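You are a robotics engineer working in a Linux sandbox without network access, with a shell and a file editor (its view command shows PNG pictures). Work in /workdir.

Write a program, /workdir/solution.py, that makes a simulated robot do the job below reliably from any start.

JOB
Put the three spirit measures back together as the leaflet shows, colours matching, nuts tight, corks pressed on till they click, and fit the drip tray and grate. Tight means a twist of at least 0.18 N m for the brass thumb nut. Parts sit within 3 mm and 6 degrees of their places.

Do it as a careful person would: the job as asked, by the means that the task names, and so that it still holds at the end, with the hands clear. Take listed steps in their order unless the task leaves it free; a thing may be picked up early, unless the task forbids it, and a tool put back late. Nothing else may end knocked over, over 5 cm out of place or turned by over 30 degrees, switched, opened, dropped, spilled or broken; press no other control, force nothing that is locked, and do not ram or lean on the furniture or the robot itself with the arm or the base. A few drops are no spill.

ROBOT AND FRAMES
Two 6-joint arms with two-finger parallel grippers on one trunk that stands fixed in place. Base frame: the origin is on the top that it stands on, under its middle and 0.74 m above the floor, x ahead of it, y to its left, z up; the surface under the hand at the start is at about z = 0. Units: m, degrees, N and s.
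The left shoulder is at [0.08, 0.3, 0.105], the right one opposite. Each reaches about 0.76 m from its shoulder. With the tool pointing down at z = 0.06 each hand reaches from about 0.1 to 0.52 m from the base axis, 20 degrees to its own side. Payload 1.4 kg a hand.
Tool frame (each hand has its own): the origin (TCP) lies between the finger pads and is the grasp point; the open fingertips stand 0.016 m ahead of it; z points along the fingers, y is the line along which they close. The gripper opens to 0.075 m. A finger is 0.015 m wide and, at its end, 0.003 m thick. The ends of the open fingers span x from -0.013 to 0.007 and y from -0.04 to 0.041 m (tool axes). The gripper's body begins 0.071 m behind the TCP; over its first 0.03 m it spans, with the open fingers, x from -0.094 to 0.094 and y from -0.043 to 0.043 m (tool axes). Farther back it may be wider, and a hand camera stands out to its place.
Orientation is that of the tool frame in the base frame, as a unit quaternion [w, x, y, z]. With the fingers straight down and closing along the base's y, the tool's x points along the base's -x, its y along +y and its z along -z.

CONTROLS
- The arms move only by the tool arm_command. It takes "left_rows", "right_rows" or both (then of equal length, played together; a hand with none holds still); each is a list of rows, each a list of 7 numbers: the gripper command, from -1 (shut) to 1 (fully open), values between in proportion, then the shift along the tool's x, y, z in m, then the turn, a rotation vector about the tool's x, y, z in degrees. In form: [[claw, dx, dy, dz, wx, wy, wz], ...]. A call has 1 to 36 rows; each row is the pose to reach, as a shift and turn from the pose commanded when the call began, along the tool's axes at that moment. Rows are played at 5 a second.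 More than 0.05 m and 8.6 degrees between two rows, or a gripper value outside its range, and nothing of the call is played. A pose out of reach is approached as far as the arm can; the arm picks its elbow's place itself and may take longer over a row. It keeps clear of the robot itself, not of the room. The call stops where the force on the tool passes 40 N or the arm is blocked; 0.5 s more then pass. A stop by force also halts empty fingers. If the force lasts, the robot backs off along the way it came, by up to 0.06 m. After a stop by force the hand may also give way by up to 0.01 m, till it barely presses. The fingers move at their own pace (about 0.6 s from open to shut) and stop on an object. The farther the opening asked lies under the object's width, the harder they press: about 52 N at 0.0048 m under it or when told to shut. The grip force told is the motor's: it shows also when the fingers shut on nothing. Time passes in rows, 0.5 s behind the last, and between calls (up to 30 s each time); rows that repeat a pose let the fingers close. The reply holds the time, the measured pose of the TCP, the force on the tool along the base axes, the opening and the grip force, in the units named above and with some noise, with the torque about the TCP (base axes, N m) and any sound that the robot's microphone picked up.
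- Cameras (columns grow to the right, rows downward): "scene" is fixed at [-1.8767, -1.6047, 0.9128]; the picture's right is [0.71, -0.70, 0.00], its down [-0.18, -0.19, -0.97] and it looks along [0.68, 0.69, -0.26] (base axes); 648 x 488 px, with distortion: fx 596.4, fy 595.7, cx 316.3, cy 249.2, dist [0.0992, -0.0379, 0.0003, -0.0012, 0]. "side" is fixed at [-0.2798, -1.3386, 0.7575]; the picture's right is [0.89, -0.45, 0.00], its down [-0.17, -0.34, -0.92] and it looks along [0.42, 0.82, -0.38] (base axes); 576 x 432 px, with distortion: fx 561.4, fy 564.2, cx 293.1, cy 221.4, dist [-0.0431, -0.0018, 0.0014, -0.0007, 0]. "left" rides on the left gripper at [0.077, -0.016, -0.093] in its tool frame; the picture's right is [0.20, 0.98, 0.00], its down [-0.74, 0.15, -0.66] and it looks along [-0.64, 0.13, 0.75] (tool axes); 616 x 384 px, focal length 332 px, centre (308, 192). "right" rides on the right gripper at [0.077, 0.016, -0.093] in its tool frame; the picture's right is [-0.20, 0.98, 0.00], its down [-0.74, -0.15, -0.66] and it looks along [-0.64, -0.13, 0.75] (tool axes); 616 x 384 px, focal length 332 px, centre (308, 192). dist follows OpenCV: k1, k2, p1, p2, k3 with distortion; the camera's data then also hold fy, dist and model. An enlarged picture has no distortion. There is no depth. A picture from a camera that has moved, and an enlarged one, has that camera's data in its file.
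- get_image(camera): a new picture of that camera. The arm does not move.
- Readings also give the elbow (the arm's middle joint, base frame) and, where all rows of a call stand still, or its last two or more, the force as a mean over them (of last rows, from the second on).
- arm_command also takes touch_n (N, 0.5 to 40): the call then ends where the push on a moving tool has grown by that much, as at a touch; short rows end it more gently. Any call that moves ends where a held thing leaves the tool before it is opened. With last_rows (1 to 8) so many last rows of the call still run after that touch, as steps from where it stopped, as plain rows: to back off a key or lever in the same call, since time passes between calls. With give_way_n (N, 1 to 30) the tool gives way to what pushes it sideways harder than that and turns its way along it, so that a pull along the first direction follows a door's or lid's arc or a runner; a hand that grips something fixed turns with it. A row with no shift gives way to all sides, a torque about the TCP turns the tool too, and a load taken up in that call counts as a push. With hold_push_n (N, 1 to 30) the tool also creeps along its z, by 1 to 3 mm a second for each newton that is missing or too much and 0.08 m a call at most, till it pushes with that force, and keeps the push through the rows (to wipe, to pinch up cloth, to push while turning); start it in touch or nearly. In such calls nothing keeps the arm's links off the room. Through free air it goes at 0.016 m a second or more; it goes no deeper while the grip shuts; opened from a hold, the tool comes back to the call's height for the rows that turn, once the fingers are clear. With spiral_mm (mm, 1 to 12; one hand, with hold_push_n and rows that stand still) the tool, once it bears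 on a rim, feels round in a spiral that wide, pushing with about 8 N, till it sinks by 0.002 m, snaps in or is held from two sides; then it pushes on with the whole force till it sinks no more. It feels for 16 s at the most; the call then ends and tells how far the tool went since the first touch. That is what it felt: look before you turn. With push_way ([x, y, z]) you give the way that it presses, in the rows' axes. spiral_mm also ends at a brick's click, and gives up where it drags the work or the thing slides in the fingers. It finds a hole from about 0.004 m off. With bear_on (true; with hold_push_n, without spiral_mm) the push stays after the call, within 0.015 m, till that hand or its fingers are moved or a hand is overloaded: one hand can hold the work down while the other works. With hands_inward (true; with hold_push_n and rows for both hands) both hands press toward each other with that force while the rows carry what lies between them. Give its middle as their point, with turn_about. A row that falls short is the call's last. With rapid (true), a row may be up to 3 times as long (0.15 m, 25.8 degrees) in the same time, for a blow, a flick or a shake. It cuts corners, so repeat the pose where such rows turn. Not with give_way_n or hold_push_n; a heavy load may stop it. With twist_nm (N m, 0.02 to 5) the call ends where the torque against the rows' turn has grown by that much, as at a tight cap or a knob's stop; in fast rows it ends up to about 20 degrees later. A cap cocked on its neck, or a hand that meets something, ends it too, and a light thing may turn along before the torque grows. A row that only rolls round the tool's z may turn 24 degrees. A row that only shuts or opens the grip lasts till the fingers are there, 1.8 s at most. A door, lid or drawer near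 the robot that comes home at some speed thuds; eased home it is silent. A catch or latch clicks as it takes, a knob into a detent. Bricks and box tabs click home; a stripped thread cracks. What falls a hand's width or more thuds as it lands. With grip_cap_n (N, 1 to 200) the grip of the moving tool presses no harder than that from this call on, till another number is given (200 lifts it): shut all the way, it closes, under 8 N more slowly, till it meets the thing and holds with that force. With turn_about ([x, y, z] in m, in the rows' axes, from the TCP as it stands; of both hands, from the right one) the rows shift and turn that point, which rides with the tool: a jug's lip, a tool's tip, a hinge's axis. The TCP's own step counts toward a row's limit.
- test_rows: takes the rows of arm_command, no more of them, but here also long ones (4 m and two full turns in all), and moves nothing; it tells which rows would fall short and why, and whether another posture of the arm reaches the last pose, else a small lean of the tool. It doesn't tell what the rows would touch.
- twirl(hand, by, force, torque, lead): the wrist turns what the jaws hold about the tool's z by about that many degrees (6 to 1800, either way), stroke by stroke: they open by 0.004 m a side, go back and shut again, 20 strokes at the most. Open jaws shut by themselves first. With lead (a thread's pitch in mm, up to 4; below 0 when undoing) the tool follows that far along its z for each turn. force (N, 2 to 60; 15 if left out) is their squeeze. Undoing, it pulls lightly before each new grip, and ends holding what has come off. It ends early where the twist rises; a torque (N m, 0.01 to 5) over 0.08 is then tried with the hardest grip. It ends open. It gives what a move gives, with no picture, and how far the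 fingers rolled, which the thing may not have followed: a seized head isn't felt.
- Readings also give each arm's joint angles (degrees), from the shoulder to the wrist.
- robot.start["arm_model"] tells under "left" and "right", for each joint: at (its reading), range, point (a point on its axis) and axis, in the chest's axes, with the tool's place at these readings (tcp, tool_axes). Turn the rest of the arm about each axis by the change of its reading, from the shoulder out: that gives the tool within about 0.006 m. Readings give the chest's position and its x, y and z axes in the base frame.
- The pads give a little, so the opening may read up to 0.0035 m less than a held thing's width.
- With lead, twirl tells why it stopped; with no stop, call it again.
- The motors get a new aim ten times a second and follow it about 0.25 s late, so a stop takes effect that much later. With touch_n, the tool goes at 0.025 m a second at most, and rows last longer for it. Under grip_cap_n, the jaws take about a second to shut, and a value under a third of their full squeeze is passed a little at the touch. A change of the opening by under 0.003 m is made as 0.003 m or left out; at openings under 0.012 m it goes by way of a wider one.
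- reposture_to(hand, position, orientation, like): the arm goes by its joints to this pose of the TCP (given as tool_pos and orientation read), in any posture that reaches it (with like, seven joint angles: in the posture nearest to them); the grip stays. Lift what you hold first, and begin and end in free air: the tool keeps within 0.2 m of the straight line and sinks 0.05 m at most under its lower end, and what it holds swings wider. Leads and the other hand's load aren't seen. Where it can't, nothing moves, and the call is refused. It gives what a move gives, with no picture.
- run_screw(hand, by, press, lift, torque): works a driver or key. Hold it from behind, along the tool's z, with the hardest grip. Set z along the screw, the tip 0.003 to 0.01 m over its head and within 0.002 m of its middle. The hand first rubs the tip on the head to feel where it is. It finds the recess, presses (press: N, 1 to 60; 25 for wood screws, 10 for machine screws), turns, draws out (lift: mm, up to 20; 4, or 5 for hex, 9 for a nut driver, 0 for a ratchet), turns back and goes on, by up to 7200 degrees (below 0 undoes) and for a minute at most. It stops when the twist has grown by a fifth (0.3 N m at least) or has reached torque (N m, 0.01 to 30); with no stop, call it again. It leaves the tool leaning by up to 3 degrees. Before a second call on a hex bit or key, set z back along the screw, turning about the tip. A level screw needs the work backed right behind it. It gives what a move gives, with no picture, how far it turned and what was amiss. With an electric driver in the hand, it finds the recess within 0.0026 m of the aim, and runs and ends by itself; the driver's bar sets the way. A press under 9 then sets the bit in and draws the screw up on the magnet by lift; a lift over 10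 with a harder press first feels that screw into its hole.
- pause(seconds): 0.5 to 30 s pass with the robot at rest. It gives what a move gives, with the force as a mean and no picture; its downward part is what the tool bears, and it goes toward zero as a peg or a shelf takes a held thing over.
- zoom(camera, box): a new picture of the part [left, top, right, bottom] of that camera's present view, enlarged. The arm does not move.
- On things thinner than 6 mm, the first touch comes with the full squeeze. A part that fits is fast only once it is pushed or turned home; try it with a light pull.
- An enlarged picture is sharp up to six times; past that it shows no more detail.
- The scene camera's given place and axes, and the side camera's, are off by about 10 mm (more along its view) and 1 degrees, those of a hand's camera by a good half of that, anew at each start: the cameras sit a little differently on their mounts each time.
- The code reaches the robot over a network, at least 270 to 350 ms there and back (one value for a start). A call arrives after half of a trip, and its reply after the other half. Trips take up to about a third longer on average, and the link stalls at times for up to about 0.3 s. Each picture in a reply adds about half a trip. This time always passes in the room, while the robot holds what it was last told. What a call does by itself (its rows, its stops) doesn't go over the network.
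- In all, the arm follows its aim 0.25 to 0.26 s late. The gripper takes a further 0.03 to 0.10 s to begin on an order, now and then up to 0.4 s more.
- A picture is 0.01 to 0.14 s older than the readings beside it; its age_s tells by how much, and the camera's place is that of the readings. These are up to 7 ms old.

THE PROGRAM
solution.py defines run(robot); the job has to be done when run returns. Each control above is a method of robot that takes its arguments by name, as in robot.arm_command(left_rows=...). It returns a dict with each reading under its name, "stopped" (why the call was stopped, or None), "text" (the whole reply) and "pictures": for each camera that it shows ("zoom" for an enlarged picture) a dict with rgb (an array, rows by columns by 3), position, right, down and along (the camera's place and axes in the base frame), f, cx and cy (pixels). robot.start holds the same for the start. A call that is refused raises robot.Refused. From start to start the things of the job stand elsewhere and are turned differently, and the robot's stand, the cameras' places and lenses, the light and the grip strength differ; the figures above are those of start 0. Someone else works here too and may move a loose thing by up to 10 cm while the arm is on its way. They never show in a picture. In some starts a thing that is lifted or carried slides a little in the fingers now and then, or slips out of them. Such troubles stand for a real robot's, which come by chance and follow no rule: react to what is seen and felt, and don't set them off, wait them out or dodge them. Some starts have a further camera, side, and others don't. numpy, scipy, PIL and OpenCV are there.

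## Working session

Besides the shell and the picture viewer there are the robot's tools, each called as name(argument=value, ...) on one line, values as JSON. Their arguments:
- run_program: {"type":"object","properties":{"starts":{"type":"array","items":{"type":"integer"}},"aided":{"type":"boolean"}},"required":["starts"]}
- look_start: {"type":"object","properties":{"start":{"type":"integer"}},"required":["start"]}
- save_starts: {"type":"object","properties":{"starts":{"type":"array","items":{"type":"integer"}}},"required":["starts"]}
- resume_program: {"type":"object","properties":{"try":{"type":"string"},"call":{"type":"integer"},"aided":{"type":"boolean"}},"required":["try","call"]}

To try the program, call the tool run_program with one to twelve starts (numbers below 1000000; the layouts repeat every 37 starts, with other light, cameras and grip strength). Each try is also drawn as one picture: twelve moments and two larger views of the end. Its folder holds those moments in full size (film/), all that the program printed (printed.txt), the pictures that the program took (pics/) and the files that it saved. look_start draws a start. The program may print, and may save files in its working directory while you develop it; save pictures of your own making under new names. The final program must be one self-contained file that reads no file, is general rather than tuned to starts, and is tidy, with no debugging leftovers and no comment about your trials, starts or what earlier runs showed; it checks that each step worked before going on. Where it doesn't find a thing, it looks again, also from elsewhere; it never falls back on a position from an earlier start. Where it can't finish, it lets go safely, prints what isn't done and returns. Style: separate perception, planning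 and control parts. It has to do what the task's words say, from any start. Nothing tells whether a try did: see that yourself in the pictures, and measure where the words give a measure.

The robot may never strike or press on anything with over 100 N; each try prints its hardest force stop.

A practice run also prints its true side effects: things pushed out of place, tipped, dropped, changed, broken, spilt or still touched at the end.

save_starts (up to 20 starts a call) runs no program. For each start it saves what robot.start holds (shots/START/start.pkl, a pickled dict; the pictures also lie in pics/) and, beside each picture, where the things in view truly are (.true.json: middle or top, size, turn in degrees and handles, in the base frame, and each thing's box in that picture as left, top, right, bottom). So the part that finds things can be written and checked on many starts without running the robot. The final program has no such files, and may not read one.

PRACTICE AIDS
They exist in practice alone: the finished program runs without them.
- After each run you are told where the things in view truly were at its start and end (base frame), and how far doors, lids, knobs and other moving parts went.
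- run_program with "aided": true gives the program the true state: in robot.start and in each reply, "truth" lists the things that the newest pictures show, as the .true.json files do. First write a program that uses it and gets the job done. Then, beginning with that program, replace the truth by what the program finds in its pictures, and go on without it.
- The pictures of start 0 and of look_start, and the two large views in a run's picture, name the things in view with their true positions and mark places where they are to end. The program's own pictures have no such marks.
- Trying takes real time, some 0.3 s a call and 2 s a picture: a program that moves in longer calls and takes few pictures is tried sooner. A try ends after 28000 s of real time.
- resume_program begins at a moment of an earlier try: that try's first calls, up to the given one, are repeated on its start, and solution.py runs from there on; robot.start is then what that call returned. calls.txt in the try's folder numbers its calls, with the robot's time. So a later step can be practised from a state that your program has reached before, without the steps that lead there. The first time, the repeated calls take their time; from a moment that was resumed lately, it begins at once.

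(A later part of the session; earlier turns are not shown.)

```bash
cd /workdir; cat src/look.py src/scene.py
```

```text
# ---------------------------------------------------------------- control: moving and looking

SURVEY = [(yaw, -25, -3, 84, 40, 105) for yaw in (-20, 10, 40, 80, -55, -95, -135)]
REAR_SURVEY = [(yaw, -25, -3, 84, -40, -105) for yaw in (-100, -142)] + [(115, -32, 0, 84, 40, 105), (125, -40, 12, 84, -20, -80)]
HELD = np.array([0.003, 0.0007, 0.003, 0.015, 0.08, 0.03])      # how far a part may sit from where it was (tool axes)
SEATED = np.array([0.002, 0.002, 0.01, 0.04, 0.04, 0.05])      # and from the place where it was left


def span_for(kind):
    """How much an enlarged picture of such a part shows."""
    return 1.3 * max(kind.height, 2 * kind.half_size[0]) + 0.02 if kind.round else 0.5


class Scout:
    """Moves and looks with one arm at a time, while the other waits out of the way or watches."""

    def __init__(self, robot):
        self.scene = Scene()
        self.arms = {hand: Arm(robot, hand, self.scene.calibration) for hand in HANDS}
        self.arm = self.arms['left']

    @property
    def other(self):
        return self.arms[other_than(self.arm.hand)]

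    def obstacles(self, arm=None, **exceptions):
        hand = (arm or self.arm).hand
        return obstacles_in(self.scene, hand, beside=self.arms[other_than(hand)], **exceptions)

    def park(self, arm):
        if not arm.parked:
            arm.go(mirrored(arm.hand, PARKED), self.obstacles(arm))

    def use(self, hand):
        """Puts that arm to work, with the other out of the way."""
        self.park(self.arms[other_than(hand)])
        self.arm = self.arms[hand]
        return self.arm

    def retreat(self, distance=0.045, **exceptions):
        arm = self.arm
        tool = plan_retreat(arm.hand, arm.pose, self.obstacles(**exceptions), arm.balls, distance)
        if tool is not None:
            arm.slide(tool, 0.1)

    @staticmethod
    def rise(arm):
        """From the start, straight up and back, before anything is known about the table."""
        x, y, z = arm.commanded.p
        arm.play([Pose((x - 0.0008 * lean, y, max(z, 0.13 + 0.0046 * lean)), tool_axes(0, np.radians(lean)))
                  for lean in (1, 6, 11, 16, 22, 28, 34, 40)])
        arm.fix_command()
        arm.follow([mirrored(arm.hand, PARKED)])

    def find_mount(self):
        arm = self.arm
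        for posture in SURVEY[:3]:
            arm.follow([mirrored(arm.hand, posture)])
            picture = arm.picture(arm.pose @ (0, 0, 0.005), 0.065)
            picture.camera, picture.blocked[:] = nominal_mount(arm.hand), 0
            mount = fit_mount(arm.hand, [picture])
            if mount is not None:
                self.scene.calibration.mounts[arm.hand] = mount
                return
        raise Trouble(f'the {arm.hand} camera does not make out its fingers')

    def sweep(self, postures):
        """Wide pictures from those of the postures that can be reached."""
        arm, pictures = self.arm, []
        for posture in postures:
            obstacles, posture = self.obstacles(), mirrored(arm.hand, posture)
            if obstacles.clearance(arm.hand, posture, hand_balls(arm.hand, 0))[0] > 0.02:
                arm.go(posture, obstacles, 0)
                pictures.append(arm.picture())
        return pictures

    def survey(self):
        """Finds the station, where the hands truly are, the loose parts and the room."""
        scene, views = self.scene, {}
        for arm in self.arms.values():
            self.rise(arm)
        for hand in HANDS:
            self.use(hand)
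            self.find_mount()
            views[hand] = self.sweep(SURVEY)
        found = {hand: find_station(views[hand]) for hand in HANDS}
        nearer, farther = sorted(HANDS, key=lambda hand: -found[hand][0])
        if found[nearer][0] < 0.45:
            raise Trouble('the station is nowhere to be seen')
        scene.calibration.place_station(found[nearer][1])
        for hand in (nearer, farther):
            for view in clearest(views[hand], scene.station @ corners_of(BEAM_LOW, BEAM_HIGH), 2):
                scene.calibration.moved(hand, 0.1)
                scene.correct([view])
                scene.locate_station([view])
        views = views[nearer] + views[farther]
        scene.correct(views)
        scene.take_in(views)
        scene.room = Room(scene.station)
        scene.room.take_in(views, scene.loose)
        for hand in HANDS[::-1]:
            self.use(hand)
            self.calibrate()

    def view_from(self, point, distance, elevation, turn, length=np.zeros(3)):
        """Brings the camera to see a point from that far and high, if it can.

        It looks from the arm's side, or from the station's front for a thing of some length, turned by so much."""
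        arm, obstacles = self.arm, self.obstacles()
        side = -self.scene.station.R[:, 0] if length.any() else ARM_BASE[arm.hand] - point
        posture, cost = view_posture(arm.hand, point, arm.posture, obstacles, distance, elevation, heading_of(side) + turn, length=length)
        note('view', arm.hand, turn, round(cost, 1))
        if posture is not None:
            arm.go(posture, obstacles, FULL_OPENING)
        return posture is not None

    def watch(self, point, elevation):
        """Brings the other hand's camera to see a point across the working hand's line of sight, if it can."""
        watcher, obstacles = self.other, self.obstacles(self.other)
        if watcher.parked:
            posture, cost = view_posture(watcher.hand, point, watcher.posture, obstacles, 0.28, elevation, across=unit(self.arm.eye - point))
            note('watch', round(cost, 1))
            if posture is not None:
                watcher.go(posture, obstacles, FULL_OPENING)
                self.scene.locate_station([self.side_picture(point)], point)

    def side_picture(self, point, span=None):
        """The watching hand's picture, with the working arm marked where it hides the point or what is before it."""
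        arm, picture = self.arm, self.other.picture(span and point, span)
        centres, radii = arm_balls(arm.hand, arm.posture[None], hand_balls(arm.hand, arm.gap))
        picture.block_balls(centres[0], radii, np.linalg.norm(point - picture.camera.p) + (span / 4 if span else np.inf))
        return picture

    def calibrate(self):
        """Looks at the station from several sides, to learn how this arm strays from its readings."""
        for turn, elevation in ((0.7, 45), (-0.6, 45), (0, 32)):
            if self.view_from(self.scene.station @ (0, 0, 0.1), 0.3, elevation, turn):
                self.scene.locate_station([self.arm.picture()])

    def look_at(self, point, seed=0, length=np.zeros(3)):
        """Brings a camera over the point and updates the parts there. Tells whether one could get there."""
        options = [(*view_posture(hand, point, arm.posture, obstacles_in(self.scene, hand), length=length, seed=seed), hand)
                   for hand, arm in self.arms.items()]
        posture, _, hand = min(options, key=lambda option: option[1] + 4 * np.linalg.norm(point - ARM_BASE[option[2]]))
        if posture is not None:
            self.use(hand).go(posture, self.obstacles(), FULL_OPENING)
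            self.scene.take_in([self.arm.picture()])
        return posture is not None

    def inspect(self, part, seed):
        """A close look at a spotted part. Returns what is there, or None."""
        scene, part.sure = self.scene, False
        reached = self.look_at(part.middle, seed, part.length)
        there = [other for other in scene.loose if overlap(part, other) and other.kind in relatives(part.kind) and not other.sure]
        scene.loose = [other for other in scene.loose if other not in there]
        kinds = scene.missing(relatives(part.kind)) or [part.kind]
        if reached and there:
            span = span_for(part.kind) + 0.01 if part.kind in OPAQUE else 0.16 if part.kind.round else 0.2
            seen = identify(scene.without_station(self.arm.picture(there[0].middle, span)), there[0], kinds)
            note('inspect', part.kind.name, '->', seen.kind.name, seen.middle, seen.pose.R[:, 2], round(seen.trust, 2))
            if seen.trust > 0.5:
                scene.confirm(seen)
                return seen
        note('not there', part.kind.name, part.middle, reached, len(there))
        scene.dismissed += there
        return None

    def search(self):
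        """Looks farther and farther afield, yielding after each look."""
        scene = self.scene
        for part in scene.dismissed[-2:]:
            scene.dismissed = []
            yield self.look_at(part.middle, seed=99)
        for y in (0.06, -0.06):
            scene.dismissed = []
            yield self.look_at(scene.station @ (0.085, y, 0))
        for postures, hand in itertools.product((REAR_SURVEY, SURVEY), HANDS):
            self.use(hand)
            views, scene.dismissed = self.sweep(postures), []
            scene.take_in(views)
            scene.room.take_in(views, scene.loose)
            yield True

    def find(self, kind, but=()):
        """A loose part of this kind, freshly seen from near, but none of those given."""
        search = self.search()
        for look in range(40):
            spotted = [part for part in self.scene.candidates(kind) if part not in but]
            if spotted:
                part = self.inspect(spotted[0], look)
                if part and part.kind is kind:
                    return part
            elif next(search, None) is None:
                break
        raise Trouble(f'no {kind.name} is to be found')

    def see_held(self, picture=None):
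        """Measures how the part sits in the fingers; if it has slid, it is sought farther off."""
        arm = self.arm
        kind, tool, guess = arm.held.kind, arm.pose, arm.carried.pose
        picture = picture or arm.picture(guess @ kind.middle, span_for(kind))
        axes, pads = np.kron(np.eye(2), tool.R), tool @ PADS
        anchor = guess if kind.round else tool @ arm.taken.pose
        fit = fit_shape([picture], kind.shape, anchor, axes @ np.diag(HELD ** 2) @ axes.T, pads, 0.006, [guess])
        if likeness(picture, kind, fit) < 0.62:
            starts = [guess.nudged(np.r_[0, 0, 0, tool.R[:, 1] * turn], pads) for turn in np.radians(np.arange(-45, 46, 5))]
            other = fit_shape([picture], kind.shape, anchor, axes @ np.diag((3 * HELD) ** 2) @ axes.T, pads, 0.014, starts)
            fit = other if likeness(picture, kind, other) > likeness(picture, kind, fit) + 0.04 else fit
        x = (tool.inv() @ fit.pose).offset_from((arm.held if kind.round else arm.taken).pose, PADS); note('  held', kind.name, x[:3] * 1000, np.degrees(x[3:]), round(likeness(picture, kind, fit), 2), fit.count, 'gap', arm.gap)
        if likeness(picture, kind, fit) < 0.35:
            raise Trouble(f'the {kind.name} does not show in the fingers')
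        arm.held = Part(kind, tool.inv() @ fit.pose)

    def sight(self, place, height):
        """Measures the held part, and the station where the part's foot will be at that height over its place."""
        arm, kind = self.arm, self.arm.held.kind
        point = self.scene.goal(kind, place).raised(height).p
        close = arm.picture((point + arm.carried.middle) / 2, span_for(kind) + 0.02)
        self.see_held(close)
        pictures = [close] if close.f < 1.3 * arm.lens['f'] else [arm.picture(), close]
        self.scene.locate_station([picture.without(arm.carried.pose @ kind.hull, grow=0.0005) for picture in pictures], point)
        if not self.other.parked:
            self.see_from_aside(close, point)

    def see_from_aside(self, close, point):
        """Measures the held part with both cameras: the watching one tells how far it is from the other."""
        arm, part = self.arm, self.arm.carried
        side = self.side_picture(part.middle, span_for(part.kind) + 0.04)
        located = self.scene.locate_station([side.without(part.pose @ part.kind.hull, grow=0.002)], point)
        self.scene.correct([side, close])
        part, sight, spread = arm.carried, unit(part.middle - arm.eye), np.diag([0.0015] * 3 + [0.03] * 3) ** 2
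        spread[:3, :3] += 0.006 ** 2 * np.outer(sight, sight)
        seen = fit_part(side, part.kind, part.pose, 0.012, spread, (0,) if part.kind.round else (0, -1.5, 1.5), [close])
        x = seen.pose.offset_from(part.pose, part.middle); note('  aside', x[:3] * 1000, np.degrees(x[3:]), round(seen.trust, 2), located)
        if located and seen.trust > 0.4:
            arm.held = Part(part.kind, arm.pose.inv() @ seen.pose)

    def picture_of_place(self, kind, place, height=0.0, span=None, aside=False):
        """A close picture of a part's place. Its camera is corrected by what shows of the station round the part."""
        scene, goal = self.scene, self.scene.goal(kind, place)
        picture = (self.side_picture if aside else self.arm.picture)(goal.raised(height) @ kind.middle, span or span_for(kind) + 0.04)
        scene.locate_station([picture.without(np.vstack([goal @ kind.hull, goal.raised(height) @ kind.hull]), grow=0.002)], goal.p)
        scene.correct([picture])
        return picture

    def looks_at_round(self, kind, place):
        """Yields the part that was left at its place, as it shows from where the hands are and then from elsewhere."""
        scene, height, highest = self.scene, NUT_REST * (kind is NUT), rims_of(kind, place)[0][0] + 0.012
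        pictures = [self.picture_of_place(kind, place, height, aside=aside) for aside in (True, False)[int(self.other.parked):]]
        yield fit_part(pictures[0], kind, scene.goal(kind, place).raised(height), 0.012, SEATED, others=pictures[1:])
        for hand, turn in itertools.product((self.arm.hand, self.other.hand), (0.6, -0.6)):
            self.use(hand)
            if self.view_from(scene.goal(kind, place).raised(highest / 2) @ kind.middle, 0.2, 35, turn):
                picture = self.picture_of_place(kind, place, highest / 2, span_for(kind) + 0.04 + highest)
                yield seek_over(picture, kind, scene.goal(kind, place), highest)

    def looks_at_long(self, kind, place):
        """Yields the long part that was left at its place, each time from two views of all of it and of its ends."""
        scene, earlier = self.scene, []
        for hand, turn in itertools.product((self.arm.hand, self.other.hand), (0.65, -0.65)):
            arm, goal = self.use(hand), scene.goal(kind, place)
            if self.view_from(goal @ kind.middle, 0.22, 52, turn, goal.R[:, 1]):
                pictures = [arm.picture()] + [arm.picture(goal @ (0, y, 0.01), 0.1) for y in (0.08, -0.08)]
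                scene.locate_station([picture.without(goal @ TRAY.hull, grow=0.001) for picture in pictures], goal.p)
                scene.correct(pictures)
                if earlier:
                    yield seek_long(pictures + earlier, kind, scene.goal(kind, place), LONG_LEFT, 0.03)
                earlier = pictures

    def examine(self, kind, place):
        """The part that was left at its place, as it sits there, or None. It takes two clear looks to find fault."""
        scene, seen = self.scene, []
        for look, part in enumerate((self.looks_at_round if kind.round else self.looks_at_long)(kind, place)):
            note('check', kind.name, place, np.array(scene.misfit(part, place)) * (1000, 1000, 57.3), scene.offset(part, place).p * 1000, round(part.trust, 2))
            if part.trust > 0.5 and scene.sits_right(part, place):
                return part
            seen.append(part)
            if look > 0 and sum(part.trust > 0.55 for part in seen) > 1:
                break
        return max((part for part in seen if part.trust > 0.4), key=lambda part: part.trust, default=None)

    def nut_gap(self, place, guess):
        """How far the nut is over its head."""
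        picture, spread = self.picture_of_place(NUT, place, guess, 0.06), [0.002, 0.002, 0.004, 0.02, 0.02, 0.02]
        goals = [self.scene.goal(kind, place) for kind in (NUT, HEADS[place])]
        nut = fit_part(picture, NUT, goals[0].raised(guess), 0.007, spread)
        head = fit_part(picture.without(nut.pose @ NUT.hull), HEADS[place], goals[1], 0.006, spread)
        note('  gap', np.array([(nut.pose.p - goals[0].p)[2], (head.pose.p - goals[1].p)[2]]) * 1000, round(nut.trust, 2), round(head.trust, 2))
        if nut.trust < 0.35:
            raise Trouble(f'the nut does not show on the {place} rod')
        return (nut.pose.p - goals[0].p)[2] - (head.pose.p - goals[1].p)[2] * (head.trust > 0.35)


# ---------------------------------------------------------------- perception: what is where

KIT_RADIUS = 0.64           # farther from the station, things belong to other jobs


def overlap(one, other):
    """Whether two sightings claim the same place."""
    if one.kind.round and other.kind.round:
        return np.linalg.norm((one.middle - other.middle)[:2]) < 0.03
    a, b = ((part.pose @ part.kind.cells)[:, :2] for part in (one, other))
    return np.linalg.norm(a[:, None] - b, axis=2).min() < 0.008


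def is_gone(picture, part):
    """Whether the picture shows bare table where an opaque part was."""
    shown = picture.shows(picture.project(part.pose @ part.kind.hull)).mean()
    if part.kind in TUBES.values() or shown < (1 if part.kind.round else 0.5):
        return False
    return bare_mask(picture)[outline_mask(picture, part.kind, part.pose, 0.004)].mean() > 0.95


class Scene:
    """The station with what is fitted to it, the loose parts and the room."""

    def __init__(self):
        self.calibration = Calibration()
        self.fitted = []                # kind, place
        self.loose = []
        self.dismissed = []             # sightings that a close look did not bear out
        self.fallen = set()             # kinds that may lie toppled
        self.room = None

    @property
    def station(self):
        return self.calibration.station

    def goal(self, kind, place):
        return self.station @ goal_of(kind, place)

    def station_shape(self):
        shape = base_shape()
        for kind, place in self.fitted:
            shape.include(kind.shape, goal_of(kind, place).p, weight=0.35 * kind.round)
        return shape

    def locate_station(self, pictures, pivot=None):
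        """Fits the station to pictures from one posture, learns from that and corrects their cameras."""
        calibration, hand, reading = self.calibration, pictures[0].hand, pictures[0].reading
        pivot = self.station @ (0, 0, 0.1) if pivot is None else pivot
        spread, shape = calibration.spread(hand, reading, pivot), self.station_shape()
        doubt = np.sqrt(np.diag(spread))
        turns = (0, -3, 3, -6, 6) if doubt[5] > 0.025 else (0,)
        fit = fit_shape(pictures, shape, self.station, spread, pivot, min(0.08, 3 * doubt[:3].max() + 0.002),
                        turned_about(self.station, pivot, turns), np.clip(doubt[:3].max(), 0.0015, 0.006))
        found = fit.support > (0.5 if doubt[:3].max() > 0.005 else 0.45) and fit.count > 40
        note('  station', hand, 'doubt', doubt[:3] * 1000, 'shift', fit.pose.offset_from(self.station, pivot) * np.repeat((1000, 57.3), 3), round(fit.support, 2), fit.count)
        if found:
            calibration.learn(hand, reading, fit)
            self.correct(pictures)
        return found

    def correct(self, pictures):
        for picture in pictures:
            picture.camera = self.calibration.camera(picture.hand, picture.reading)

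    def on_station(self, point):
        local = (self.station.inv() @ point)[:2]
        return (local > PLATE_LOW[:2]).all() and (local < PLATE_HIGH[:2]).all()

    def without_station(self, picture):
        """A copy of the picture in which the station and the trunk count as hidden.

        Once a part has fallen, the station's plate counts as a piece of the table."""
        rods = [corners_of((-0.005, y - 0.005, 0.07), (0.005, y + 0.005, ROD_TOP[colour])) for colour, y in ROD_Y.items()]
        bodies = [corners_of(BEAM_LOW, BEAM_HIGH), *rods] + [goal_of(kind, place) @ kind.hull for kind, place in self.fitted]
        picture = picture.without(corners_of((-0.035, -0.035, 0), (0.035, 0.035, 0.1)), *(self.station @ body for body in bodies))
        covered = picture.without(self.station @ corners_of(PLATE_LOW, PLATE_HIGH))
        if not any(kind.round for kind in self.fallen):
            return covered
        plate = (covered.blocked > picture.blocked) & (np.linalg.norm(picture.tint - GREY, axis=2) < 0.2)
        picture.tint = picture.tint * ~plate[..., None]
        return picture

    def missing(self, kinds):
        """Those of the kinds of which not all parts are fitted or have been seen from near."""
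        known = [kind for kind, _ in self.fitted] + [part.kind for part in self.loose if part.sure]
        return [kind for kind in kinds if known.count(kind) < NEEDED[kind]]

    def sightings_in(self, pictures):
        tubes, found = self.missing(TUBES.values()), []
        for picture in pictures:
            for part in opaque_parts(picture) + (tube_parts(picture, tubes, self.fallen & set(tubes)) if tubes else []):
                part.trust *= min(1.0, 0.4 / np.linalg.norm(part.middle - picture.camera.p))
                found.append(part)
        for hand in {picture.hand for picture in pictures if self.missing((TRAY, GRATE))}:
            found += long_parts([picture for picture in pictures if picture.hand == hand])
        return [part.at_rest() for part in found
                if (part.kind in self.fallen or not self.on_station(part.middle))
                and np.linalg.norm(part.middle - self.station.p) < KIT_RADIUS
                and not any(overlap(part, other) and other.kind in relatives(part.kind) for other in self.dismissed)]

    def take_in(self, pictures):
        """Brings the list of loose parts up to date with wide pictures."""
        pictures = [self.without_station(picture) for picture in pictures]
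        self.loose = [part for part in self.loose if not any(is_gone(picture, part) for picture in pictures)]
        fresh = []
        for part in sorted(self.sightings_in(pictures), key=lambda part: -part.trust):
            same = [other for other in self.loose if other.sure and overlap(part, other)]
            if not same and not any(overlap(part, other) for other in fresh):
                fresh.append(part)
        self.loose = fresh + [part for part in self.loose if not any(overlap(part, other) for other in fresh)]

    def confirm(self, part):
        """Takes in a part that was seen from near. Once all of a sort are known, other sightings of it were false."""
        part.sure = True
        self.loose = [other for other in self.loose if not overlap(part, other)] + [part]
        self.loose = [other for other in self.loose if other.sure or self.missing(relatives(other.kind))]

    def candidates(self, kind):
        """The loose parts that are or may be of this kind, the likeliest first."""
        parts = [part for part in self.loose if part.kind is kind or part.kind in relatives(kind) and not part.sure]
        return sorted(parts, key=lambda part: (part.kind is not kind, 0.5 * np.linalg.norm(part.middle - self.station.p) - part.trust))

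    def offset(self, part, place):
        """A part's pose in the frame of its place; of its symmetries, the least turned."""
        poses = self.goal(part.kind, place).inv() @ part.pose @ part.kind.symmetries
        return poses[np.trace(poses.R, axis1=1, axis2=2).argmax()]

    def misfit(self, part, place):
        """How far a part is from its place: sideways and, at its highest, in height (m); and its tilt (radians)."""
        offset, middle = self.offset(part, place), part.kind.middle
        points = middle[None] if part.kind.round else part.kind.hull[::2]
        return (np.linalg.norm((offset @ middle - middle)[:2]), (offset @ points - points)[:, 2].max(),
                np.arccos(offset.R[2, 2].clip(-1, 1)))

    def sits_right(self, part, place):
        """Whether a part is in its place; a nut or a cork may still have to be driven home."""
        aside, over, tilt = self.misfit(part, place)
        spare = 0.009 if part.kind in (NUT, CORK) else 0.0
        return (aside < (0.0032 if part.kind.round else 0.0027) and -0.004 < over < 0.003 + spare
                and tilt < np.radians(9 if spare else 6))
```

```bash
cd /workdir; cat src/arm.py src/coll.py src/log.py; cat tmp/exp2.py
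```

```text
# ---------------------------------------------------------------- control: one arm

ROW_TIME, ROW_SHIFT, ROW_TURN = 0.2, 0.044, np.radians(7.8)


class Trouble(Exception):
    """A step that did not go as it should."""


def dead_band(hand, q):
    """How far friction holds each joint behind its command."""
    return np.radians([0.22, 0.3, 0.2, 0.25, 0.27, 0.22] + np.abs(gravity_torques(hand, q)) * [0, 0.05, 0.05, 0.12, 0, 0])


def rows_along(hand, corners, pace=1.0):
    """Postures, one for each row, along a joint path; they start and end gently."""
    fine = np.vstack([np.linspace(a, b, 25)[:-1] for a, b in zip(corners, corners[1:])] + [corners[-1]])
    places, axes = arm_frames(hand, fine)
    turns = np.linalg.norm(turn_of(axes[-1][1:] @ axes[-1][:-1].swapaxes(1, 2)), axis=1)
    shifts = np.linalg.norm(np.diff(places[-1], axis=0), axis=1)
    joints = np.abs(np.diff(fine, axis=0)).max(1)
    done = np.r_[0, np.cumsum(np.max([shifts / ROW_SHIFT, turns / ROW_TURN, joints / 0.2], axis=0) / pace + 1e-9)]
    count = int(done[-1] + 1.4) + 1
    steps = np.minimum(1, np.minimum(0.55 * np.arange(1, count + 1), 0.4 * np.arange(count, 0, -1)))
    return np.array([np.interp(np.cumsum(steps) / steps.sum() * done[-1], done, column) for column in fine.T]).T


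def in_short_steps(start, poses):
    """The poses, with more put between those that lie too far apart for one row."""
    rows = []
    for before, pose in zip([start, *poses], poses):
        step = pose.offset_from(before, before.p)
        count = int(max(np.linalg.norm(step[:3]) / ROW_SHIFT, np.linalg.norm(step[3:]) / ROW_TURN) / 1.08) + 1
        rows += [before.toward(pose, (i + 1) / count) for i in range(count)]
    return rows


class Arm:
    """An arm with its gripper and camera. Poses and postures are true ones, unless they are called readings."""

    def __init__(self, robot, hand, calibration):
        self.robot, self.hand, self.calibration = robot, hand, calibration
        self.opening = FULL_OPENING
        self.held = self.taken = None       # the held part in the tool frame: as last seen, and as it was gripped
        self.reply, self.heard = robot.start, ''
        self.commanded = self.read_pose()
        self.lens = robot.start['pictures'][hand]
        self.table_tint = table_tint(self.lens['rgb'])

    def read_pose(self):
        w, x, y, z = self.reply[self.hand + '_orientation']
        return Pose(self.reply[self.hand + '_tool_pos'], Rotation.from_quat([x, y, z, w]).as_matrix())

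    @property
    def reading(self):
        """The joint readings, refined by the tool's place, which is read more finely."""
        yaw, shoulder, _, elbow, pitch, swing, roll = np.radians(self.reply[self.hand + '_joint angles'])
        side = side_of(self.hand)
        q = np.array([side * yaw, shoulder, elbow - np.pi / 2, pitch, side * (np.pi / 2 - swing), side * roll])
        return q + np.linalg.pinv(jacobian(self.hand, q)[:3], 0.05) @ (self.read_pose().p - forward(self.hand, q).p)

    @property
    def posture(self):
        return self.reading + self.calibration.stray(self.hand, self.reading)

    @property
    def pose(self):
        return forward(self.hand, self.posture)

    @property
    def parked(self):
        return travel(self.posture, mirrored(self.hand, PARKED)) < 0.03

    @property
    def eye(self):
        return self.calibration.camera(self.hand, self.reading).p

    @property
    def gap(self):
        return self.reply[self.hand + '_finger_gap']

    @property
    def force(self):
        return np.array(self.reply[self.hand + '_contact_force'])

    @property
    def twist(self):
        """The torque against a clockwise turn, seen from above."""
        return self.reply[self.hand + '_wrist_torque'][2]

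    @property
    def carried(self):
        """The held part where it is now."""
        return Part(self.held.kind, self.pose @ self.held.pose)

    @property
    def balls(self):
        load = self.held and np.insert(self.held.pose @ self.held.kind.cells, 3, self.held.kind.cell_radius, axis=1)
        return hand_balls(self.hand, max(self.gap, self.opening), load)

    def reading_for(self, posture):
        return np.clip(posture - self.calibration.stray(self.hand, posture), JOINT_LOW, JOINT_HIGH)

    def posture_for(self, pose):
        posture = inverse(self.hand, pose.p, pose.R)
        if joint_room(posture) < -1:
            raise Trouble('the pose is out of reach')
        return posture

    def call(self, name, **arguments):
        before = self.reading
        try:
            self.reply = getattr(self.robot, name)(**arguments)
        except self.robot.Refused as refusal:
            raise Trouble(f'a call was refused: {refusal}') from refusal
        self.heard += str(self.reply.get('heard', ''))
        self.calibration.moved(self.hand, travel(before, self.reading))

    def fix_command(self):
        """Makes the commanded pose a known one. Only for free air."""
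        self.commanded = self.read_pose()
        self.call('reposture_to', hand=self.hand, position=self.reply[self.hand + '_tool_pos'],
                  orientation=self.reply[self.hand + '_orientation'], like=self.reply[self.hand + '_joint angles'])

    def play(self, poses, **options):
        """Commands the poses, given as readings, row by row. Tells whether a touch or twist that was asked for ended it."""
        poses = in_short_steps(self.commanded, poses)
        for first in range(0, len(poses), 36):
            batch = [self.commanded.inv() @ pose for pose in poses[first:first + 36]]
            rows = [[2 * self.opening / FULL_OPENING - 1, *pose.p, *np.degrees(turn_of(pose.R))] for pose in batch]
            self.call('arm_command', **{self.hand + '_rows': np.array(rows).tolist()}, **options)
            why = self.reply['stopped'] or ('out of reach' if 'out of reach' in self.reply['text'] else None)
            self.commanded = self.read_pose() if why else poses[first + len(batch) - 1]
            if why and 'left the tool' not in why and options.keys() & {'touch_n', 'twist_nm'}:
                return True
            if why:
                raise Trouble(f'the {self.hand} arm was held up: {why}')
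        return False

    def follow(self, corners, pace=1.0):
        """Moves by the joints from the present command through the postures."""
        start = inverse(self.hand, self.commanded.p, self.commanded.R)
        start = start if joint_room(start) > -1 else self.reading
        corners = np.array([start] + [self.reading_for(q) for q in corners])
        self.play([forward(self.hand, q) for q in rows_along(self.hand, corners, pace)])

    def go(self, posture, obstacles, opening=None):
        """Moves round the obstacles to the posture, where the fingers are to have that opening."""
        wanted = self.opening if opening is None else opening
        if wanted < self.opening - 0.002:
            self.set_opening(wanted)
        path = plan_path(self.hand, self.posture, posture, obstacles, self.balls)
        if path is None:
            raise Trouble(f'the {self.hand} arm has no free way')
        self.follow(path[1:])
        if wanted > self.opening + 0.002:
            self.set_opening(wanted)

    def trace(self, poses, pushes=(), **options):
        """Passes through the poses, one a row, with each joint commanded ahead by its friction.

        For each pose there may be a push: a force, and the point of the tool at which it is to act."""
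        postures = np.array([self.reading] + [self.reading_for(self.posture_for(pose)) for pose in poses])
        lead, commands = np.nan_to_num(inverse(self.hand, self.commanded.p, self.commanded.R) - postures[0]), []
        for before, q, push in itertools.zip_longest(postures[:-1], postures[1:], pushes):
            band = dead_band(self.hand, q)
            lead = np.clip(lead + 4 * (q - before), -band, band)
            ahead = lead + (yielding(self.hand, q, *push) if push else 0)
            commands.append(forward(self.hand, np.clip(q + ahead, JOINT_LOW, JOINT_HIGH)))
        return self.play(commands, **options)

    def slide(self, goal, speed=0.06, **options):
        """Moves the tool in a straight line."""
        start = self.pose
        way = goal.offset_from(start, start.p)
        count = int(max(np.linalg.norm(way[:3]) / (speed * ROW_TIME), np.linalg.norm(way[3:]) / 0.08)) + 1
        shares = np.arange(1, count + 1) / count
        return self.trace([start.toward(goal, share) for share in np.r_[shares[:-1], 1 - 0.25 / count, 1]], **options)

    def settle(self, goal, tolerance=0.0007, tries=5):
        """Nudges the command until the tool, or what it holds, rests at the goal or meets something; height counts half."""
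        force, lever = self.force, 0.12 if self.held and not self.held.kind.round else 0.03
        for _ in range(tries):
            pivot = self.carried.pose.p if self.held else self.pose.p
            miss = goal.offset_from(self.pose, pivot)
            if np.linalg.norm(miss * (1, 1, 0.5, lever, lever, lever)) < tolerance or np.linalg.norm(self.force - force) > 12:
                break
            self.play([self.commanded.nudged(0.85 * miss, pivot + self.commanded.p - self.pose.p)])

    def relax(self):
        """Stops pressing on whatever the tool touches."""
        self.play([self.read_pose().raised(0.0004)])

    def set_opening(self, opening, **options):
        self.opening = float(np.clip(opening, 0, FULL_OPENING))
        self.play([self.commanded], **options)

    def picture(self, point=None, span=0.06):
        """A new picture; with a point, an enlarged one that shows 'span' metres from top to bottom around it."""
        if point is None:
            data = self.robot.get_image(camera=self.hand)['pictures'][self.hand]
        else:
            lens = self.lens
            size = np.array(lens['rgb'].shape[1::-1])
            local = self.calibration.camera(self.hand, self.reading).inv() @ point
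            half = size / 2 * np.clip(span * lens['f'] / local[2] / size[1], 1 / 6, 1)
            middle = np.clip((lens['cx'], lens['cy']) + lens['f'] * local[:2] / local[2], half, size - half)
            box = np.r_[middle - half, middle + half].round().astype(int).tolist()
            data = self.robot.zoom(camera=self.hand, box=box)['pictures']['zoom']
        return self.framed(data)

    def framed(self, data):
        """The picture with its camera's true pose, and with the hand marked as hiding what lies behind it."""
        picture = Picture(data, self.calibration.mounts[self.hand])
        picture.hand, picture.reading, picture.tint = self.hand, self.reading, tint_of(picture.rgb) - self.table_tint
        for hull in FINGER_HULLS:
            for side in (1, -1):
                picture.block((hull + (0, self.gap / 2, 0)) * (1, side, 1), 0.0005)
        picture.block(PALM_HULL)
        picture.camera = self.calibration.camera(self.hand, self.reading)
        return picture


# ---------------------------------------------------------------- planning: room and paths

FINGER_BALLS = np.array([       # x, distance outside the pad, z, radius (tool axes)
    [-0.003, 0.0015, 0.012, 0.004], [-0.005, 0.002, 0.005, 0.005], [-0.012, 0.002, -0.002, 0.005],
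    [-0.003, 0.002, -0.003, 0.005], [-0.006, 0.004, -0.013, 0.007], [-0.020, 0.004, -0.015, 0.007],
    [-0.007, 0.008, -0.029, 0.010], [-0.028, 0.008, -0.031, 0.010], [-0.008, 0.011, -0.047, 0.013],
    [-0.032, 0.011, -0.047, 0.013], [-0.052, 0.011, -0.049, 0.013], [-0.009, 0.012, -0.066, 0.015],
    [-0.034, 0.012, -0.066, 0.015], [-0.058, 0.012, -0.066, 0.015], [-0.080, 0.012, -0.070, 0.015]])
BODY_BALLS = np.array(
    [[x, y, -0.086, 0.017] for x in (-0.011, -0.034, -0.057, -0.079) for y in (-0.026, 0.0, 0.026)]
    + [[-0.044, 0.0, z, 0.032] for z in (-0.115, -0.14, -0.166)])
CAMERA_BALLS = np.array([[0.0, 0.003, -0.122, 0.008], [0.02, 0.007, -0.117, 0.008], [0.04, 0.011, -0.112, 0.008],
                         [0.06, 0.014, -0.107, 0.008], [0.085, 0.018, -0.103, 0.022]])
TRUNK_POSTS = [(0.0, 0.0, 0.049, 0.042), (0.0, 0.0, 0.041, 0.1)]
TRUNK_BALLS = np.array([[-0.37 * z, 0.0, 0.1 + z, 0.026] for z in np.arange(0, 0.45, 0.025)] + [[-0.13, 0.0, 0.63, 0.1]])
ARM_RADIUS = 0.044          # of the base column and the upper arm, as the hand has to respect them
FOLD_LIMIT = np.radians(80)     # of the elbow's angle and 0.45 of the wrist's pitch together


def hand_balls(hand, gap, load=None):
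    """Balls (x, y, z, radius) in the tool frame that cover the hand and what it holds."""
    finger = FINGER_BALLS + (0, gap / 2, 0, 0)
    balls = [finger, finger * (1, -1, 1, 1), BODY_BALLS, CAMERA_BALLS * (1, side_of(hand), 1, 1)]
    return np.vstack(balls if load is None else balls + [load])


def arm_balls(hand, q, balls):
    """Centres (n, m, 3) and radii (m) of the hand's balls and of those that cover the arm, for postures (n, 6)."""
    (shoulder, elbow, wrist, swing, tcp), axes = arm_frames(hand, q)
    crook = elbow + axes[2] @ (0.04, 0, 0.06)
    links = [(shoulder + (elbow - shoulder) * t, 0.04) for t in (0.4, 0.6, 0.8, 1.0)]
    links += [(crook + (wrist - crook) * t, 0.036) for t in (0.0, 0.25, 0.5, 0.75, 1.0)]
    links += [((wrist + swing) / 2, 0.038)] + [(swing + axes[3] @ (0, 0, z), 0.036) for z in (0.035, 0.069)]
    centres = np.concatenate([tcp[:, None] + balls[:, :3] @ axes[4].swapaxes(1, 2),
                              np.stack([centre for centre, _ in links], axis=1)], axis=1)
    return centres, np.r_[balls[:, 3], [radius for _, radius in links]]


def own_clearance(hand, q, centres, radii):
    """The least gap between the hand's balls and the arm's own base column and upper arm."""
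    places, axes = arm_frames(hand, q)
    along, rel = axes[1][:, None, :, 2], centres - places[0][:, None]
    upper = np.linalg.norm(rel - along * (rel * along).sum(-1, keepdims=True).clip(0, UPPER_ARM[2]), axis=-1)
    rel = centres - ARM_BASE[hand]
    column = np.linalg.norm(rel - UP * rel[..., 2:].clip(None, 0), axis=-1)
    return np.minimum((np.minimum(upper, column) - radii).min(1) - ARM_RADIUS, 0.23 * (FOLD_LIMIT - q[:, 2] - 0.45 * q[:, 3]))


class Obstacles:
    """The room and the upright cylinders, boxes and balls that an arm has to keep clear of."""

    def __init__(self, room=None):
        self.room, self.posts, self.boxes, self.balls = room, list(TRUNK_POSTS), [], TRUNK_BALLS

    def add_post(self, x, y, radius, top):
        self.posts.append((x, y, radius, top))

    def add_box(self, pose, low, high):
        self.boxes.append((pose, np.add(low, high) / 2, np.subtract(high, low) / 2))

    def distance(self, points):
        """From each point (..., 3) to the nearest obstacle."""
        shape, points = points.shape[:-1], points.reshape(-1, 3).astype(np.float32)
        x, y, radius, top = np.array(self.posts, np.float32).T
        out, up = np.hypot(points[:, :1] - x, points[:, 1:2] - y) - radius, points[:, 2:] - top
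        nearest = (np.hypot(out.clip(0), up.clip(0)) + np.maximum(out, up).clip(None, 0)).min(1)
        for pose, middle, half in self.boxes:
            out = np.abs((points - pose.p) @ pose.R - middle) - half
            nearest = np.minimum(nearest, np.linalg.norm(out.clip(0), axis=1) + out.max(1).clip(None, 0))
        centres, radii = self.balls[:, :3].astype(np.float32), self.balls[:, 3].astype(np.float32)
        squared = (points ** 2).sum(1)[:, None] - 2 * points @ centres.T + (centres ** 2).sum(1)
        nearest = np.minimum(nearest, (np.sqrt(squared.clip(0)) - radii).min(1))
        if self.room:
            nearest = np.minimum(nearest, self.room.distance(points))
        return nearest.reshape(shape)

    def in_view(self, point, eyes, start):
        """How far the lines of sight from the eyes pass the obstacles by, until they are 'start' from the point."""
        shares = np.linspace(start / np.linalg.norm(eyes - point, axis=1), 0.9, 14, axis=1)
        return self.distance(point + (eyes - point)[:, None] * shares[..., None]).min(1)

    def clearance(self, hand, q, balls, table_margin=0.0):
        """The least gap between the arm and the obstacles or the table, for postures (n, 6).

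        Near the fingertips the table counts as table_margin farther away, so that they may go down to it."""
        q = np.atleast_2d(q)
        valid = joint_room(q) > 0
        gaps = np.full(len(q), -1.0)
        if valid.any():
            centres, radii = arm_balls(hand, q[valid], balls)
            near_tips = np.r_[balls[:, 2] > -0.035, np.zeros(len(radii) - len(balls), bool)]
            above_table = centres[..., 2] + table_margin * near_tips
            gaps[valid] = np.minimum((np.minimum(self.distance(centres), above_table) - radii).min(1),
                                     own_clearance(hand, q[valid], centres[:, :len(balls)], balls[:, 3]))
        return gaps


JOINT_LEVER = np.array([0.45, 0.45, 0.35, 0.3, 0.3, 0.25])     # rough travel of the hand (m) per radian


def travel(a, b):
    return np.linalg.norm((np.asarray(b) - a) * JOINT_LEVER, axis=-1)


def plan_path(hand, start, goal, obstacles, balls, margin=0.025):
    """Corners of a joint path from start to goal. Close to its ends it may be as tight as they are."""
    ends = np.clip([start, goal], JOINT_LOW + 1e-3, JOINT_HIGH - 1e-3)
    allowed = np.minimum(obstacles.clearance(hand, ends, balls), margin) - 0.002

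    def is_free(a, b):
        q = np.linspace(a, b, int(travel(a, b) / 0.012) + 2)
        need = np.minimum(margin, np.minimum(allowed[0] + 0.15 * travel(ends[0], q), allowed[1] + 0.15 * travel(ends[1], q)))
        return (obstacles.clearance(hand, q, balls) >= need).all()

    def shortened(path):
        kept = [0]
        while kept[-1] < len(path) - 1:
            kept.append(next(j for j in range(len(path) - 1, kept[-1], -1)
                             if j == kept[-1] + 1 or is_free(path[kept[-1]], path[j])))
        return [path[i] for i in kept]

    if is_free(*ends):
        return list(ends)
    random = np.random.default_rng(0)
    middle = ends.mean(0)
    lifts = [np.radians([0, -s, -e, 0, 0, 0]) for s, e in ((12, 0), (12, 12), (30, 0), (25, 20), (45, 5))]
    routes = [[middle + lift] for lift in lifts] + [[ends[0] + a, ends[1] + b] for a in lifts for b in lifts]
    routes += [[end + lift] for end in ends for lift in lifts]
    for route in sorted(([ends[0], *via, ends[1]] for via in routes), key=lambda r: travel(r[:-1], r[1:]).sum()):
        if all(is_free(a, b) for a, b in zip(route, route[1:])):
            return shortened(route)
    trees = [[[ends[0]]], [[ends[1]]]]
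    for attempt in range(1200):
        grown, other = trees[attempt % 2], trees[1 - attempt % 2]
        aim = ends[0] + random.uniform(-0.2, 1.2) * (ends[1] - ends[0]) + random.normal(size=6) * 0.5
        branch = min(grown, key=lambda b: travel(b[-1], aim))
        tip = branch[-1] + (aim - branch[-1]) * min(1, 0.12 / travel(branch[-1], aim))
        if is_free(branch[-1], tip):
            grown.append(branch + [tip])
            link = min(other, key=lambda b: travel(b[-1], tip))
            if is_free(tip, link[-1]):
                path = grown[-1] + link[::-1]
                return shortened(path[::-1] if attempt % 2 else path)
    return None


# ---- development only
import pickle, time, traceback
np.set_printoptions(precision=4,suppress=True,linewidth=170)
class Logged:
    def __init__(s,r): s.r=r; s.start=r.start; s.Refused=r.Refused; s.log=[]; s.tag=None; s.truth=r.start.get('truth'); s.base=0; s.room=0; s.t=0; s.f=open('notes.txt','w',buffering=1); s.brief=[]
    def save(s): pickle.dump(dict(start={k:v for k,v in s.start.items() if k!='pictures'},log=s.log,base=s.base),open('log.pkl','wb'))
    def __getattr__(s,name):
        def call(**k):
            try: o=getattr(s.r,name)(**k)
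            except s.Refused as e:
                note('REFUSED',name,e); s.log.append(dict(name=name,args=k,tag=s.tag,refused=str(e))); s.save(); raise
            s.log.append(dict(name=name,args=k,tag=s.tag,out={a:b for a,b in o.items() if a!='pictures'},pics={a:{c:d for c,d in b.items() if c!='rgb'} for a,b in o.get('pictures',{}).items()}))
            s.t=o.get('time_s',s.t)
            if o.get('pictures'): s.truth=o.get('truth')
            ex=[l for l in o['text'].split('\n') if not l.startswith(('left_','right_','chest','time','taken','stops so far')) and 'allow a turn' not in l and l.strip()]
            if ex and not o.get('pictures'): note('  #',' | '.join(ex)[:200])
            if len(s.log)%100==0: s.save()
            return o
        return call
ROBOT=[None]
def note(*a):
    r=ROBOT[0]
    print('%4d'%(len(r.log)+r.base),*[np.round(x,1 if np.abs(x).max()>1.01 else 3) if isinstance(x,np.ndarray) else x for x in a],file=r.f)
    if a[0]=='TROUBLE': r.brief.append('%d %s'%(len(r.log)+r.base,str(a[1])[:70]))
def truth_of(arm):
    t=[t for t in arm.reply.get('truth',[]) if arm.held.kind.name in t['name']]
    return t and '%s y%.0f t%d %s'%(t[0]['centre'],t[0]['yaw'],t[0]['tilt'],t[0]['foot_top_z'])
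class _P(pickle.Pickler):
    def persistent_id(s,o):
        if isinstance(o,Kind): return ('kind',o.name)
        if isinstance(o,Logged): return ('robot',0)
        if isinstance(o,type) and globals().get(o.__name__) is o and o.__name__!='Rotation': return ('class',o.__name__)
        if isinstance(o,Picture): return ('pic',0)
        if isinstance(o,Room): return ('room',0) if s.skip else None
class _U(pickle.Unpickler):
    def persistent_load(s,k):
        if k[0]=='kind': return [x for x in NEEDED if x.name==k[1]][0]
        if k[0]=='room': return _U(open(s.folder+'/room.pkl','rb')).load()
        return ROBOT[0] if k[0]=='robot' else globals()[k[1]] if k[0]=='class' else None
def keep(worker,name):
    r=ROBOT[0];n=len(r.log)+r.base;note('== state',name,'t=%d'%r.t,'cpu=%d'%time.process_time())
    if name=='survey': note('   loose',*['%s%s%.2f'%(p.kind.name,p.middle[:2].round(2),p.trust) for p in worker.scene.loose])
    if r.room is not worker.scene.room.field:
        r.room=worker.scene.room.field;p=_P(open('room.pkl','wb'));p.skip=False;p.dump(worker.scene.room)
    p=_P(open(f'state_{n}.pkl','wb'));p.skip=True;p.dump(worker)
    if STOP_AFTER and name==STOP_AFTER: raise Trouble('asked to stop')
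def restore(folder,n):
    u=_U(open(f'/workdir/runs/{folder}/state_{n}.pkl','rb'));u.folder='/workdir/runs/'+folder;w=u.load();ROBOT[0].base=n
    if type(w) is not _Fitter: w.__class__=_Fitter
    return w
_framed=Arm.framed
def _f(a,data):
    p=_framed(a,data);r=ROBOT[0];c=a.calibration
    r.log[-1]['view']=dict(hand=a.hand,cam=(p.camera.p,p.camera.R),mount=(c.mounts[a.hand].p,c.mounts[a.hand].R),state=c.state.copy(),cov=c.covariance.astype('f4'),tint=a.table_tint,held=a.held and (a.held.kind.name,a.held.pose.p,a.held.pose.R),blocked=cv2.imencode('.png',p.blocked)[1],reading=a.reading,gap=a.gap)
    return p
Arm.framed=_f
_run,_Fitter=run,Fitter
def run(robot):
    global Fitter
    r=ROBOT[0]=Logged(robot)
    if RESUME: w=restore(*RESUME);Fitter=lambda robot:w
    try: _run(r)
    except Exception: traceback.print_exc(file=r.f);print(traceback.format_exc()[-500:])
    finally: r.save();print('t=%d calls=%d'%(r.t,len(r.log)),'; '.join(r.brief)[-600:])
STEPS[:]=STEPS[-2:]
_oi=obstacles_in
def obstacles_in(scene,hand,*a,**k):
    o=_oi(scene,hand,*a,**k)
    if scene.room is not None:
        for c,y in ROD_Y.items():
            for kind in (TUBES[c],HEADS[c],NUT,CORK): o.add_post(*(scene.station@(0,y,0))[:2],kind.half_size[0],goal_of(kind,c).p[2]+kind.height)
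    return o
```

```bash
cd /workdir; cat tmp/ed.py; cat tmp/chk.py; cat tmp/rp.py; cat tmp/dims.py; grep -n "LONG_" src/*.py | head; sed -n '/^def seek_long/,/^def [a-z_]*(/p' src/find.py; sed -n '/^def likeness/,/^def [a-z_]*(/p' src/find.py; sed -n '/def nestle/,/def descend/p' tmp/src_v5/work.py
```

```text
def ed(f,*pairs):
    p='/workdir/src/'+f+'.py';s=open(p).read()
    for a,b in zip(pairs[::2],pairs[1::2]):
        if '…' in a:
            h,t=a.split('…');assert s.count(h)==1,(f,h,s.count(h));i=s.index(h);j=s.index(t,i+len(h)) if t else len(s);s=s[:i]+b+s[j:]
        else:
            assert s.count(a)==1,(f,a,s.count(a));s=s.replace(a,b)
    open(p,'w').write(s)
from rp import *
from dims import true_station,tr
import re
for run in sys.argv[1:]:
    L=LOG(run);print('=====',run);ST=true_station(run)
    def T(n,name):
        t=tr(L[n-1],name)
        if not t: return 'none'
        K=KN[name];c=ST.inv()@np.array(t['centre'])-goal_of(K,'front')@K.middle
        return '%s y%.0f t%d %s'%((c*1000).round().astype(int),(t['yaw']-np.degrees(heading_of(ST.R[:,0])))%180-90,t['tilt'],t['foot_top_z'])
    last=None
    for l in open(f'/workdir/runs/{run}/notes.txt'):
        m=re.match(r' *(\d+) +(seated|check|retake|== state|move)( \w+)?',l)
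        if not m: continue
        n=int(m[1])
        if m[2]=='move': name=m[3].strip();continue
        if m[2]=='seated': last=n
        if m[2]=='check':
            if last: print('   release',' | '.join(T(k,name) for k in (last,last+2,last+3,last+4,last+5)));last=None
            print(l.strip()[:90],'  TRUE',T(n,name))
        if m[2] in('retake','== state'): print(l.strip()[:50])
"replay helpers: pic(run,n) -> Picture with camera; scene_at(run,n)"
from sc import *
import functools
@functools.lru_cache(None)
def LOG(run): return load2('/workdir/runs/'+run)
def pic(run,n):
    e=LOG(run)[n-1];v=e['view'];p=Picture(picdata(e),Pose(*v['cam']));p.hand=v['hand'];p.reading=v['reading'];p.tint=tint_of(p.rgb)-v['tint'];p.blocked=cv2.imdecode(v['blocked'],0);p.gap=v['gap']
    p.tool=p.camera@Pose(*v['mount']).inv();p.held=v['held'] and Part(KN[v['held'][0]],Pose(*v['held'][1:]))
    S=p.scene=Scene();S.calibration.state=v['state'].copy();S.calibration.covariance=v['cov'].copy();S.calibration.mounts[p.hand]=Pose(*v['mount'])
    return p
class U(pickle.Unpickler):
    def persistent_load(s,k):
        if k[0]=='kind': return KN[k[1]]
        if k[0]=='room': u=U(open(s.folder+'/room.pkl','rb'));return u.load()
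        return globals()[k[1]] if k[0]=='class' else None
def state(run,n):
    u=U(open(f'/workdir/runs/{run}/state_{n}.pkl','rb'));u.folder='/workdir/runs/'+run;return u.load()
from lb import *
def tray_shape(x=.0271,y=.11,top=.0172,bead=.001,draft=0.,inset=.0028,floor=.0034,low=.001,corner=.005,wf=.5):
    s=Shape()
    s.box((-x+draft,-y+draft,0),(x-draft,y-draft,floor),rounding=low,weight=0)
    for d in (1,-1):
        s.box((d*(x-bead-draft/2)-bead,-y,0),(d*(x-bead-draft/2)+bead,y,top),rounding=bead,weight=0)
        s.box((-x,d*(y-bead-draft/2)-bead,0),(x,d*(y-bead-draft/2)+bead,top),rounding=bead,weight=0)
        for ins,z,r,w in ((bead,top-bead,bead,1),(low+draft,low,low,1),(inset,floor,0,wf)):
            s.line((d*(x-ins),-.104,z),(d*(x-ins),.104,z),r,.004,w)
            s.line((-.021,d*(y-ins),z),(.021,d*(y-ins),z),r,.002,w*1.5)
    return s
def grate_shape(pitch=.01028,half=.0027,y=.1055,top=.0128,fy=.04255,fl=.011,ft=.0014,fh=.026,cy=.1002,ct=.00195,cz=.0102):
    s=Shape()
    for x in np.arange(-2,3)*pitch:
        s.box((x-half,-y,.01),(x+half,y,top),weight=0)
        for d in (1,-1):
            s.line((x+d*half,-.103,top),(x+d*half,.103,top),step=.006)
            s.line((x-.0018,d*y,top),(x+.0018,d*y,top),weight=2)
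    for c in (fy,-fy): s.box((-ft,c-fl,top),(ft,c+fl,fh),step=.0021,weight=1.5)
    for c in (cy,0,-cy):
        for d in (1,-1): s.line((-.021,c+d*ct,cz),(.021,c+d*ct,cz),step=.002)
    return s
STN={49:(.345,-.05,0),50:(.345,.15,0),37:(.345,-.15,0),38:(.345,-.15,0),39:(.345,-.15,0),40:(.35,-.145,45),41:(.345,.15,0),42:(.345,.15,0),44:(.295,.1,0),46:(.345,.15,0),45:(.345,-.15,0),47:(.345,-.15,0),48:(.295,-.1,0)}
def true_station(run):
    x,y,a=STN[int(run[-2:])];return Pose((x,y,0),about(2,np.radians(a)))
def true_pose(t,kind):
    R=about(2,np.radians(t['yaw']+90));return Pose(np.array(t['centre'])-R@kind.middle,R)
def cases(key,kind):
    "pictures in which the part is well in view: run,n,truth"
    for run in RUNS:
        for e in LOG(run)[60:]:
            if e and e.get('pics') and tr(e,key):
                t=tr(e,key);v=e['view'];S=Pose((*v['state'][:2],0),about(2,v['state'][2]));P=S@true_station(run).inv()@true_pose(t,kind)
                cam=Pose(*v['cam']);pp=list(e['pics'].values())[0];l=cam.inv()@(P@kind.cells);uv=l[:,:2]/l[:,2:]*pp['f']+(pp['cx'],pp['cy'])
                share=((l[:,2]>0)&(uv>0).all(1)&(uv<(616,384)).all(1)).mean()
                if share>.45 and np.linalg.norm(l.mean(0))<.33: yield run,e['n'],t,P,share,v['held'] and v['held'][0]
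if __name__=='__main__':
    out={}
    for key,kind in (('tray',TRAY),('grate',GRATE)):
        out[key]=[(run,n,t,(P.p,P.R),share,held) for run,n,t,P,share,held in cases(key,kind)];print(key,len(out[key]))
        print([(c[0][1:3]+c[0][-2:],c[1],round(c[4],1)) for c in out[key] if c[4]>.85 and c[2]['tilt']==0 and not c[5]])
    pickle.dump(out,open('lcases.pkl','wb'))
src/find.py:12:LONG_RESTING = np.array([0.008, 0.012, 0.004, 0.012, 0.03, 0.04])   # the same for a long part, along its own axes
src/find.py:13:LONG_LEFT = np.array([0.005, 0.008, 0.004, 0.02, 0.1, 0.025])       # and from the place where it was left
src/find.py:175:            return [seek_long([picture], kind, part.pose, LONG_RESTING)]
src/look.py:269:                    yield seek_long(pictures + earlier, kind, scene.goal(kind, place), LONG_LEFT, 0.03)
src/work.py:28:                else seek_long([picture], kind, part.pose, LONG_RESTING if part in scene.loose else LONG_LEFT / 2, 0.018))
def seek_long(pictures, kind, pose, spread, reach=0.025):
    """The long part near that pose; it is sought in the first picture and then fitted to them all."""
    axes = np.kron(np.eye(2), pose.R)
    fit = seek_shape(pictures, kind.shape, pose, axes @ covariance_of(spread) @ axes.T, pose @ kind.middle, reach)
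    lengthwise = fit.pose.R[:, 1]
    ends_shown = min(1.0, 0.0007 ** 2 * lengthwise @ fit.information[:3, :3] @ lengthwise)
    return Part(kind, fit.pose, likeness(pictures[0], kind, fit) * ends_shown)


def identify(picture, part, kinds):
def likeness(picture, kind, fit):
    """From 0 to 1: how well the fitted part agrees with the picture in edges and in colour."""
    if fit.count < 12:
        return 0.0
    if not kind.round:
        return fit.support
    return fit.support * (0.5 + 0.5 * (band_share if kind in TUBES.values() else colour_share)(picture, kind, fit.pose))


def fit_part(picture, kind, pose, reach, spread=RESTING, turns=(0,), others=()):
    def nestle(self, place):
        """Works a long part in between its guides, and tells whether it seems to be down.

        Its front edge goes down first, to and fro until both ends have dropped in, and forward against the guides."""
        arm, kind = self.arm, self.arm.held.kind
        tool = plan_nestling(self.scene, kind, place, self.aim(place, 0))
        across, along = (0.006, 0.01) if kind is TRAY else (0.0045, 0.008)
        arm.slide(tool(across, 0, 0.006, 1), 0.03)
        arm.slide(tool(across, 0, -0.007, 1), 0.02)
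        up = arm.pose.p[2] - tool(across, 0, 0, 1).p[2] - 0.004
        note('  landed', round((up + 0.004) * 1000, 1), arm.force)
        way = np.array([(across, aside, up, 1) for aside in (0, along, 0, -along, 0)]
                       + [(-across, 0, up, 1), (-across, 0, up, 0), (0, 0, up, 0)])
        arm.trace([tool(*step) for a, b in zip(way, way[1:]) for step in np.linspace(a, b, 5)[1:]])
        note('  nestled', arm.pose.offset_from(tool(0, 0, 0, 0), arm.pose.p)[:3] * 1000, arm.force)
        self.sight(place, 0)
        miss = self.scene.offset(arm.carried, place) @ kind.middle - kind.middle
        note('  seated', miss * 1000, np.array(self.scene.misfit(arm.carried, place)) * (1000, 1000, 57.3))
        if miss[2] > 0.0035 or np.linalg.norm(miss[:2]) > 0.008:
            return False
        arm.settle(self.aim(place, self.height(place)), 0.001, 2)
        return True

    def descend(self, place, end, radius=0.003):
```

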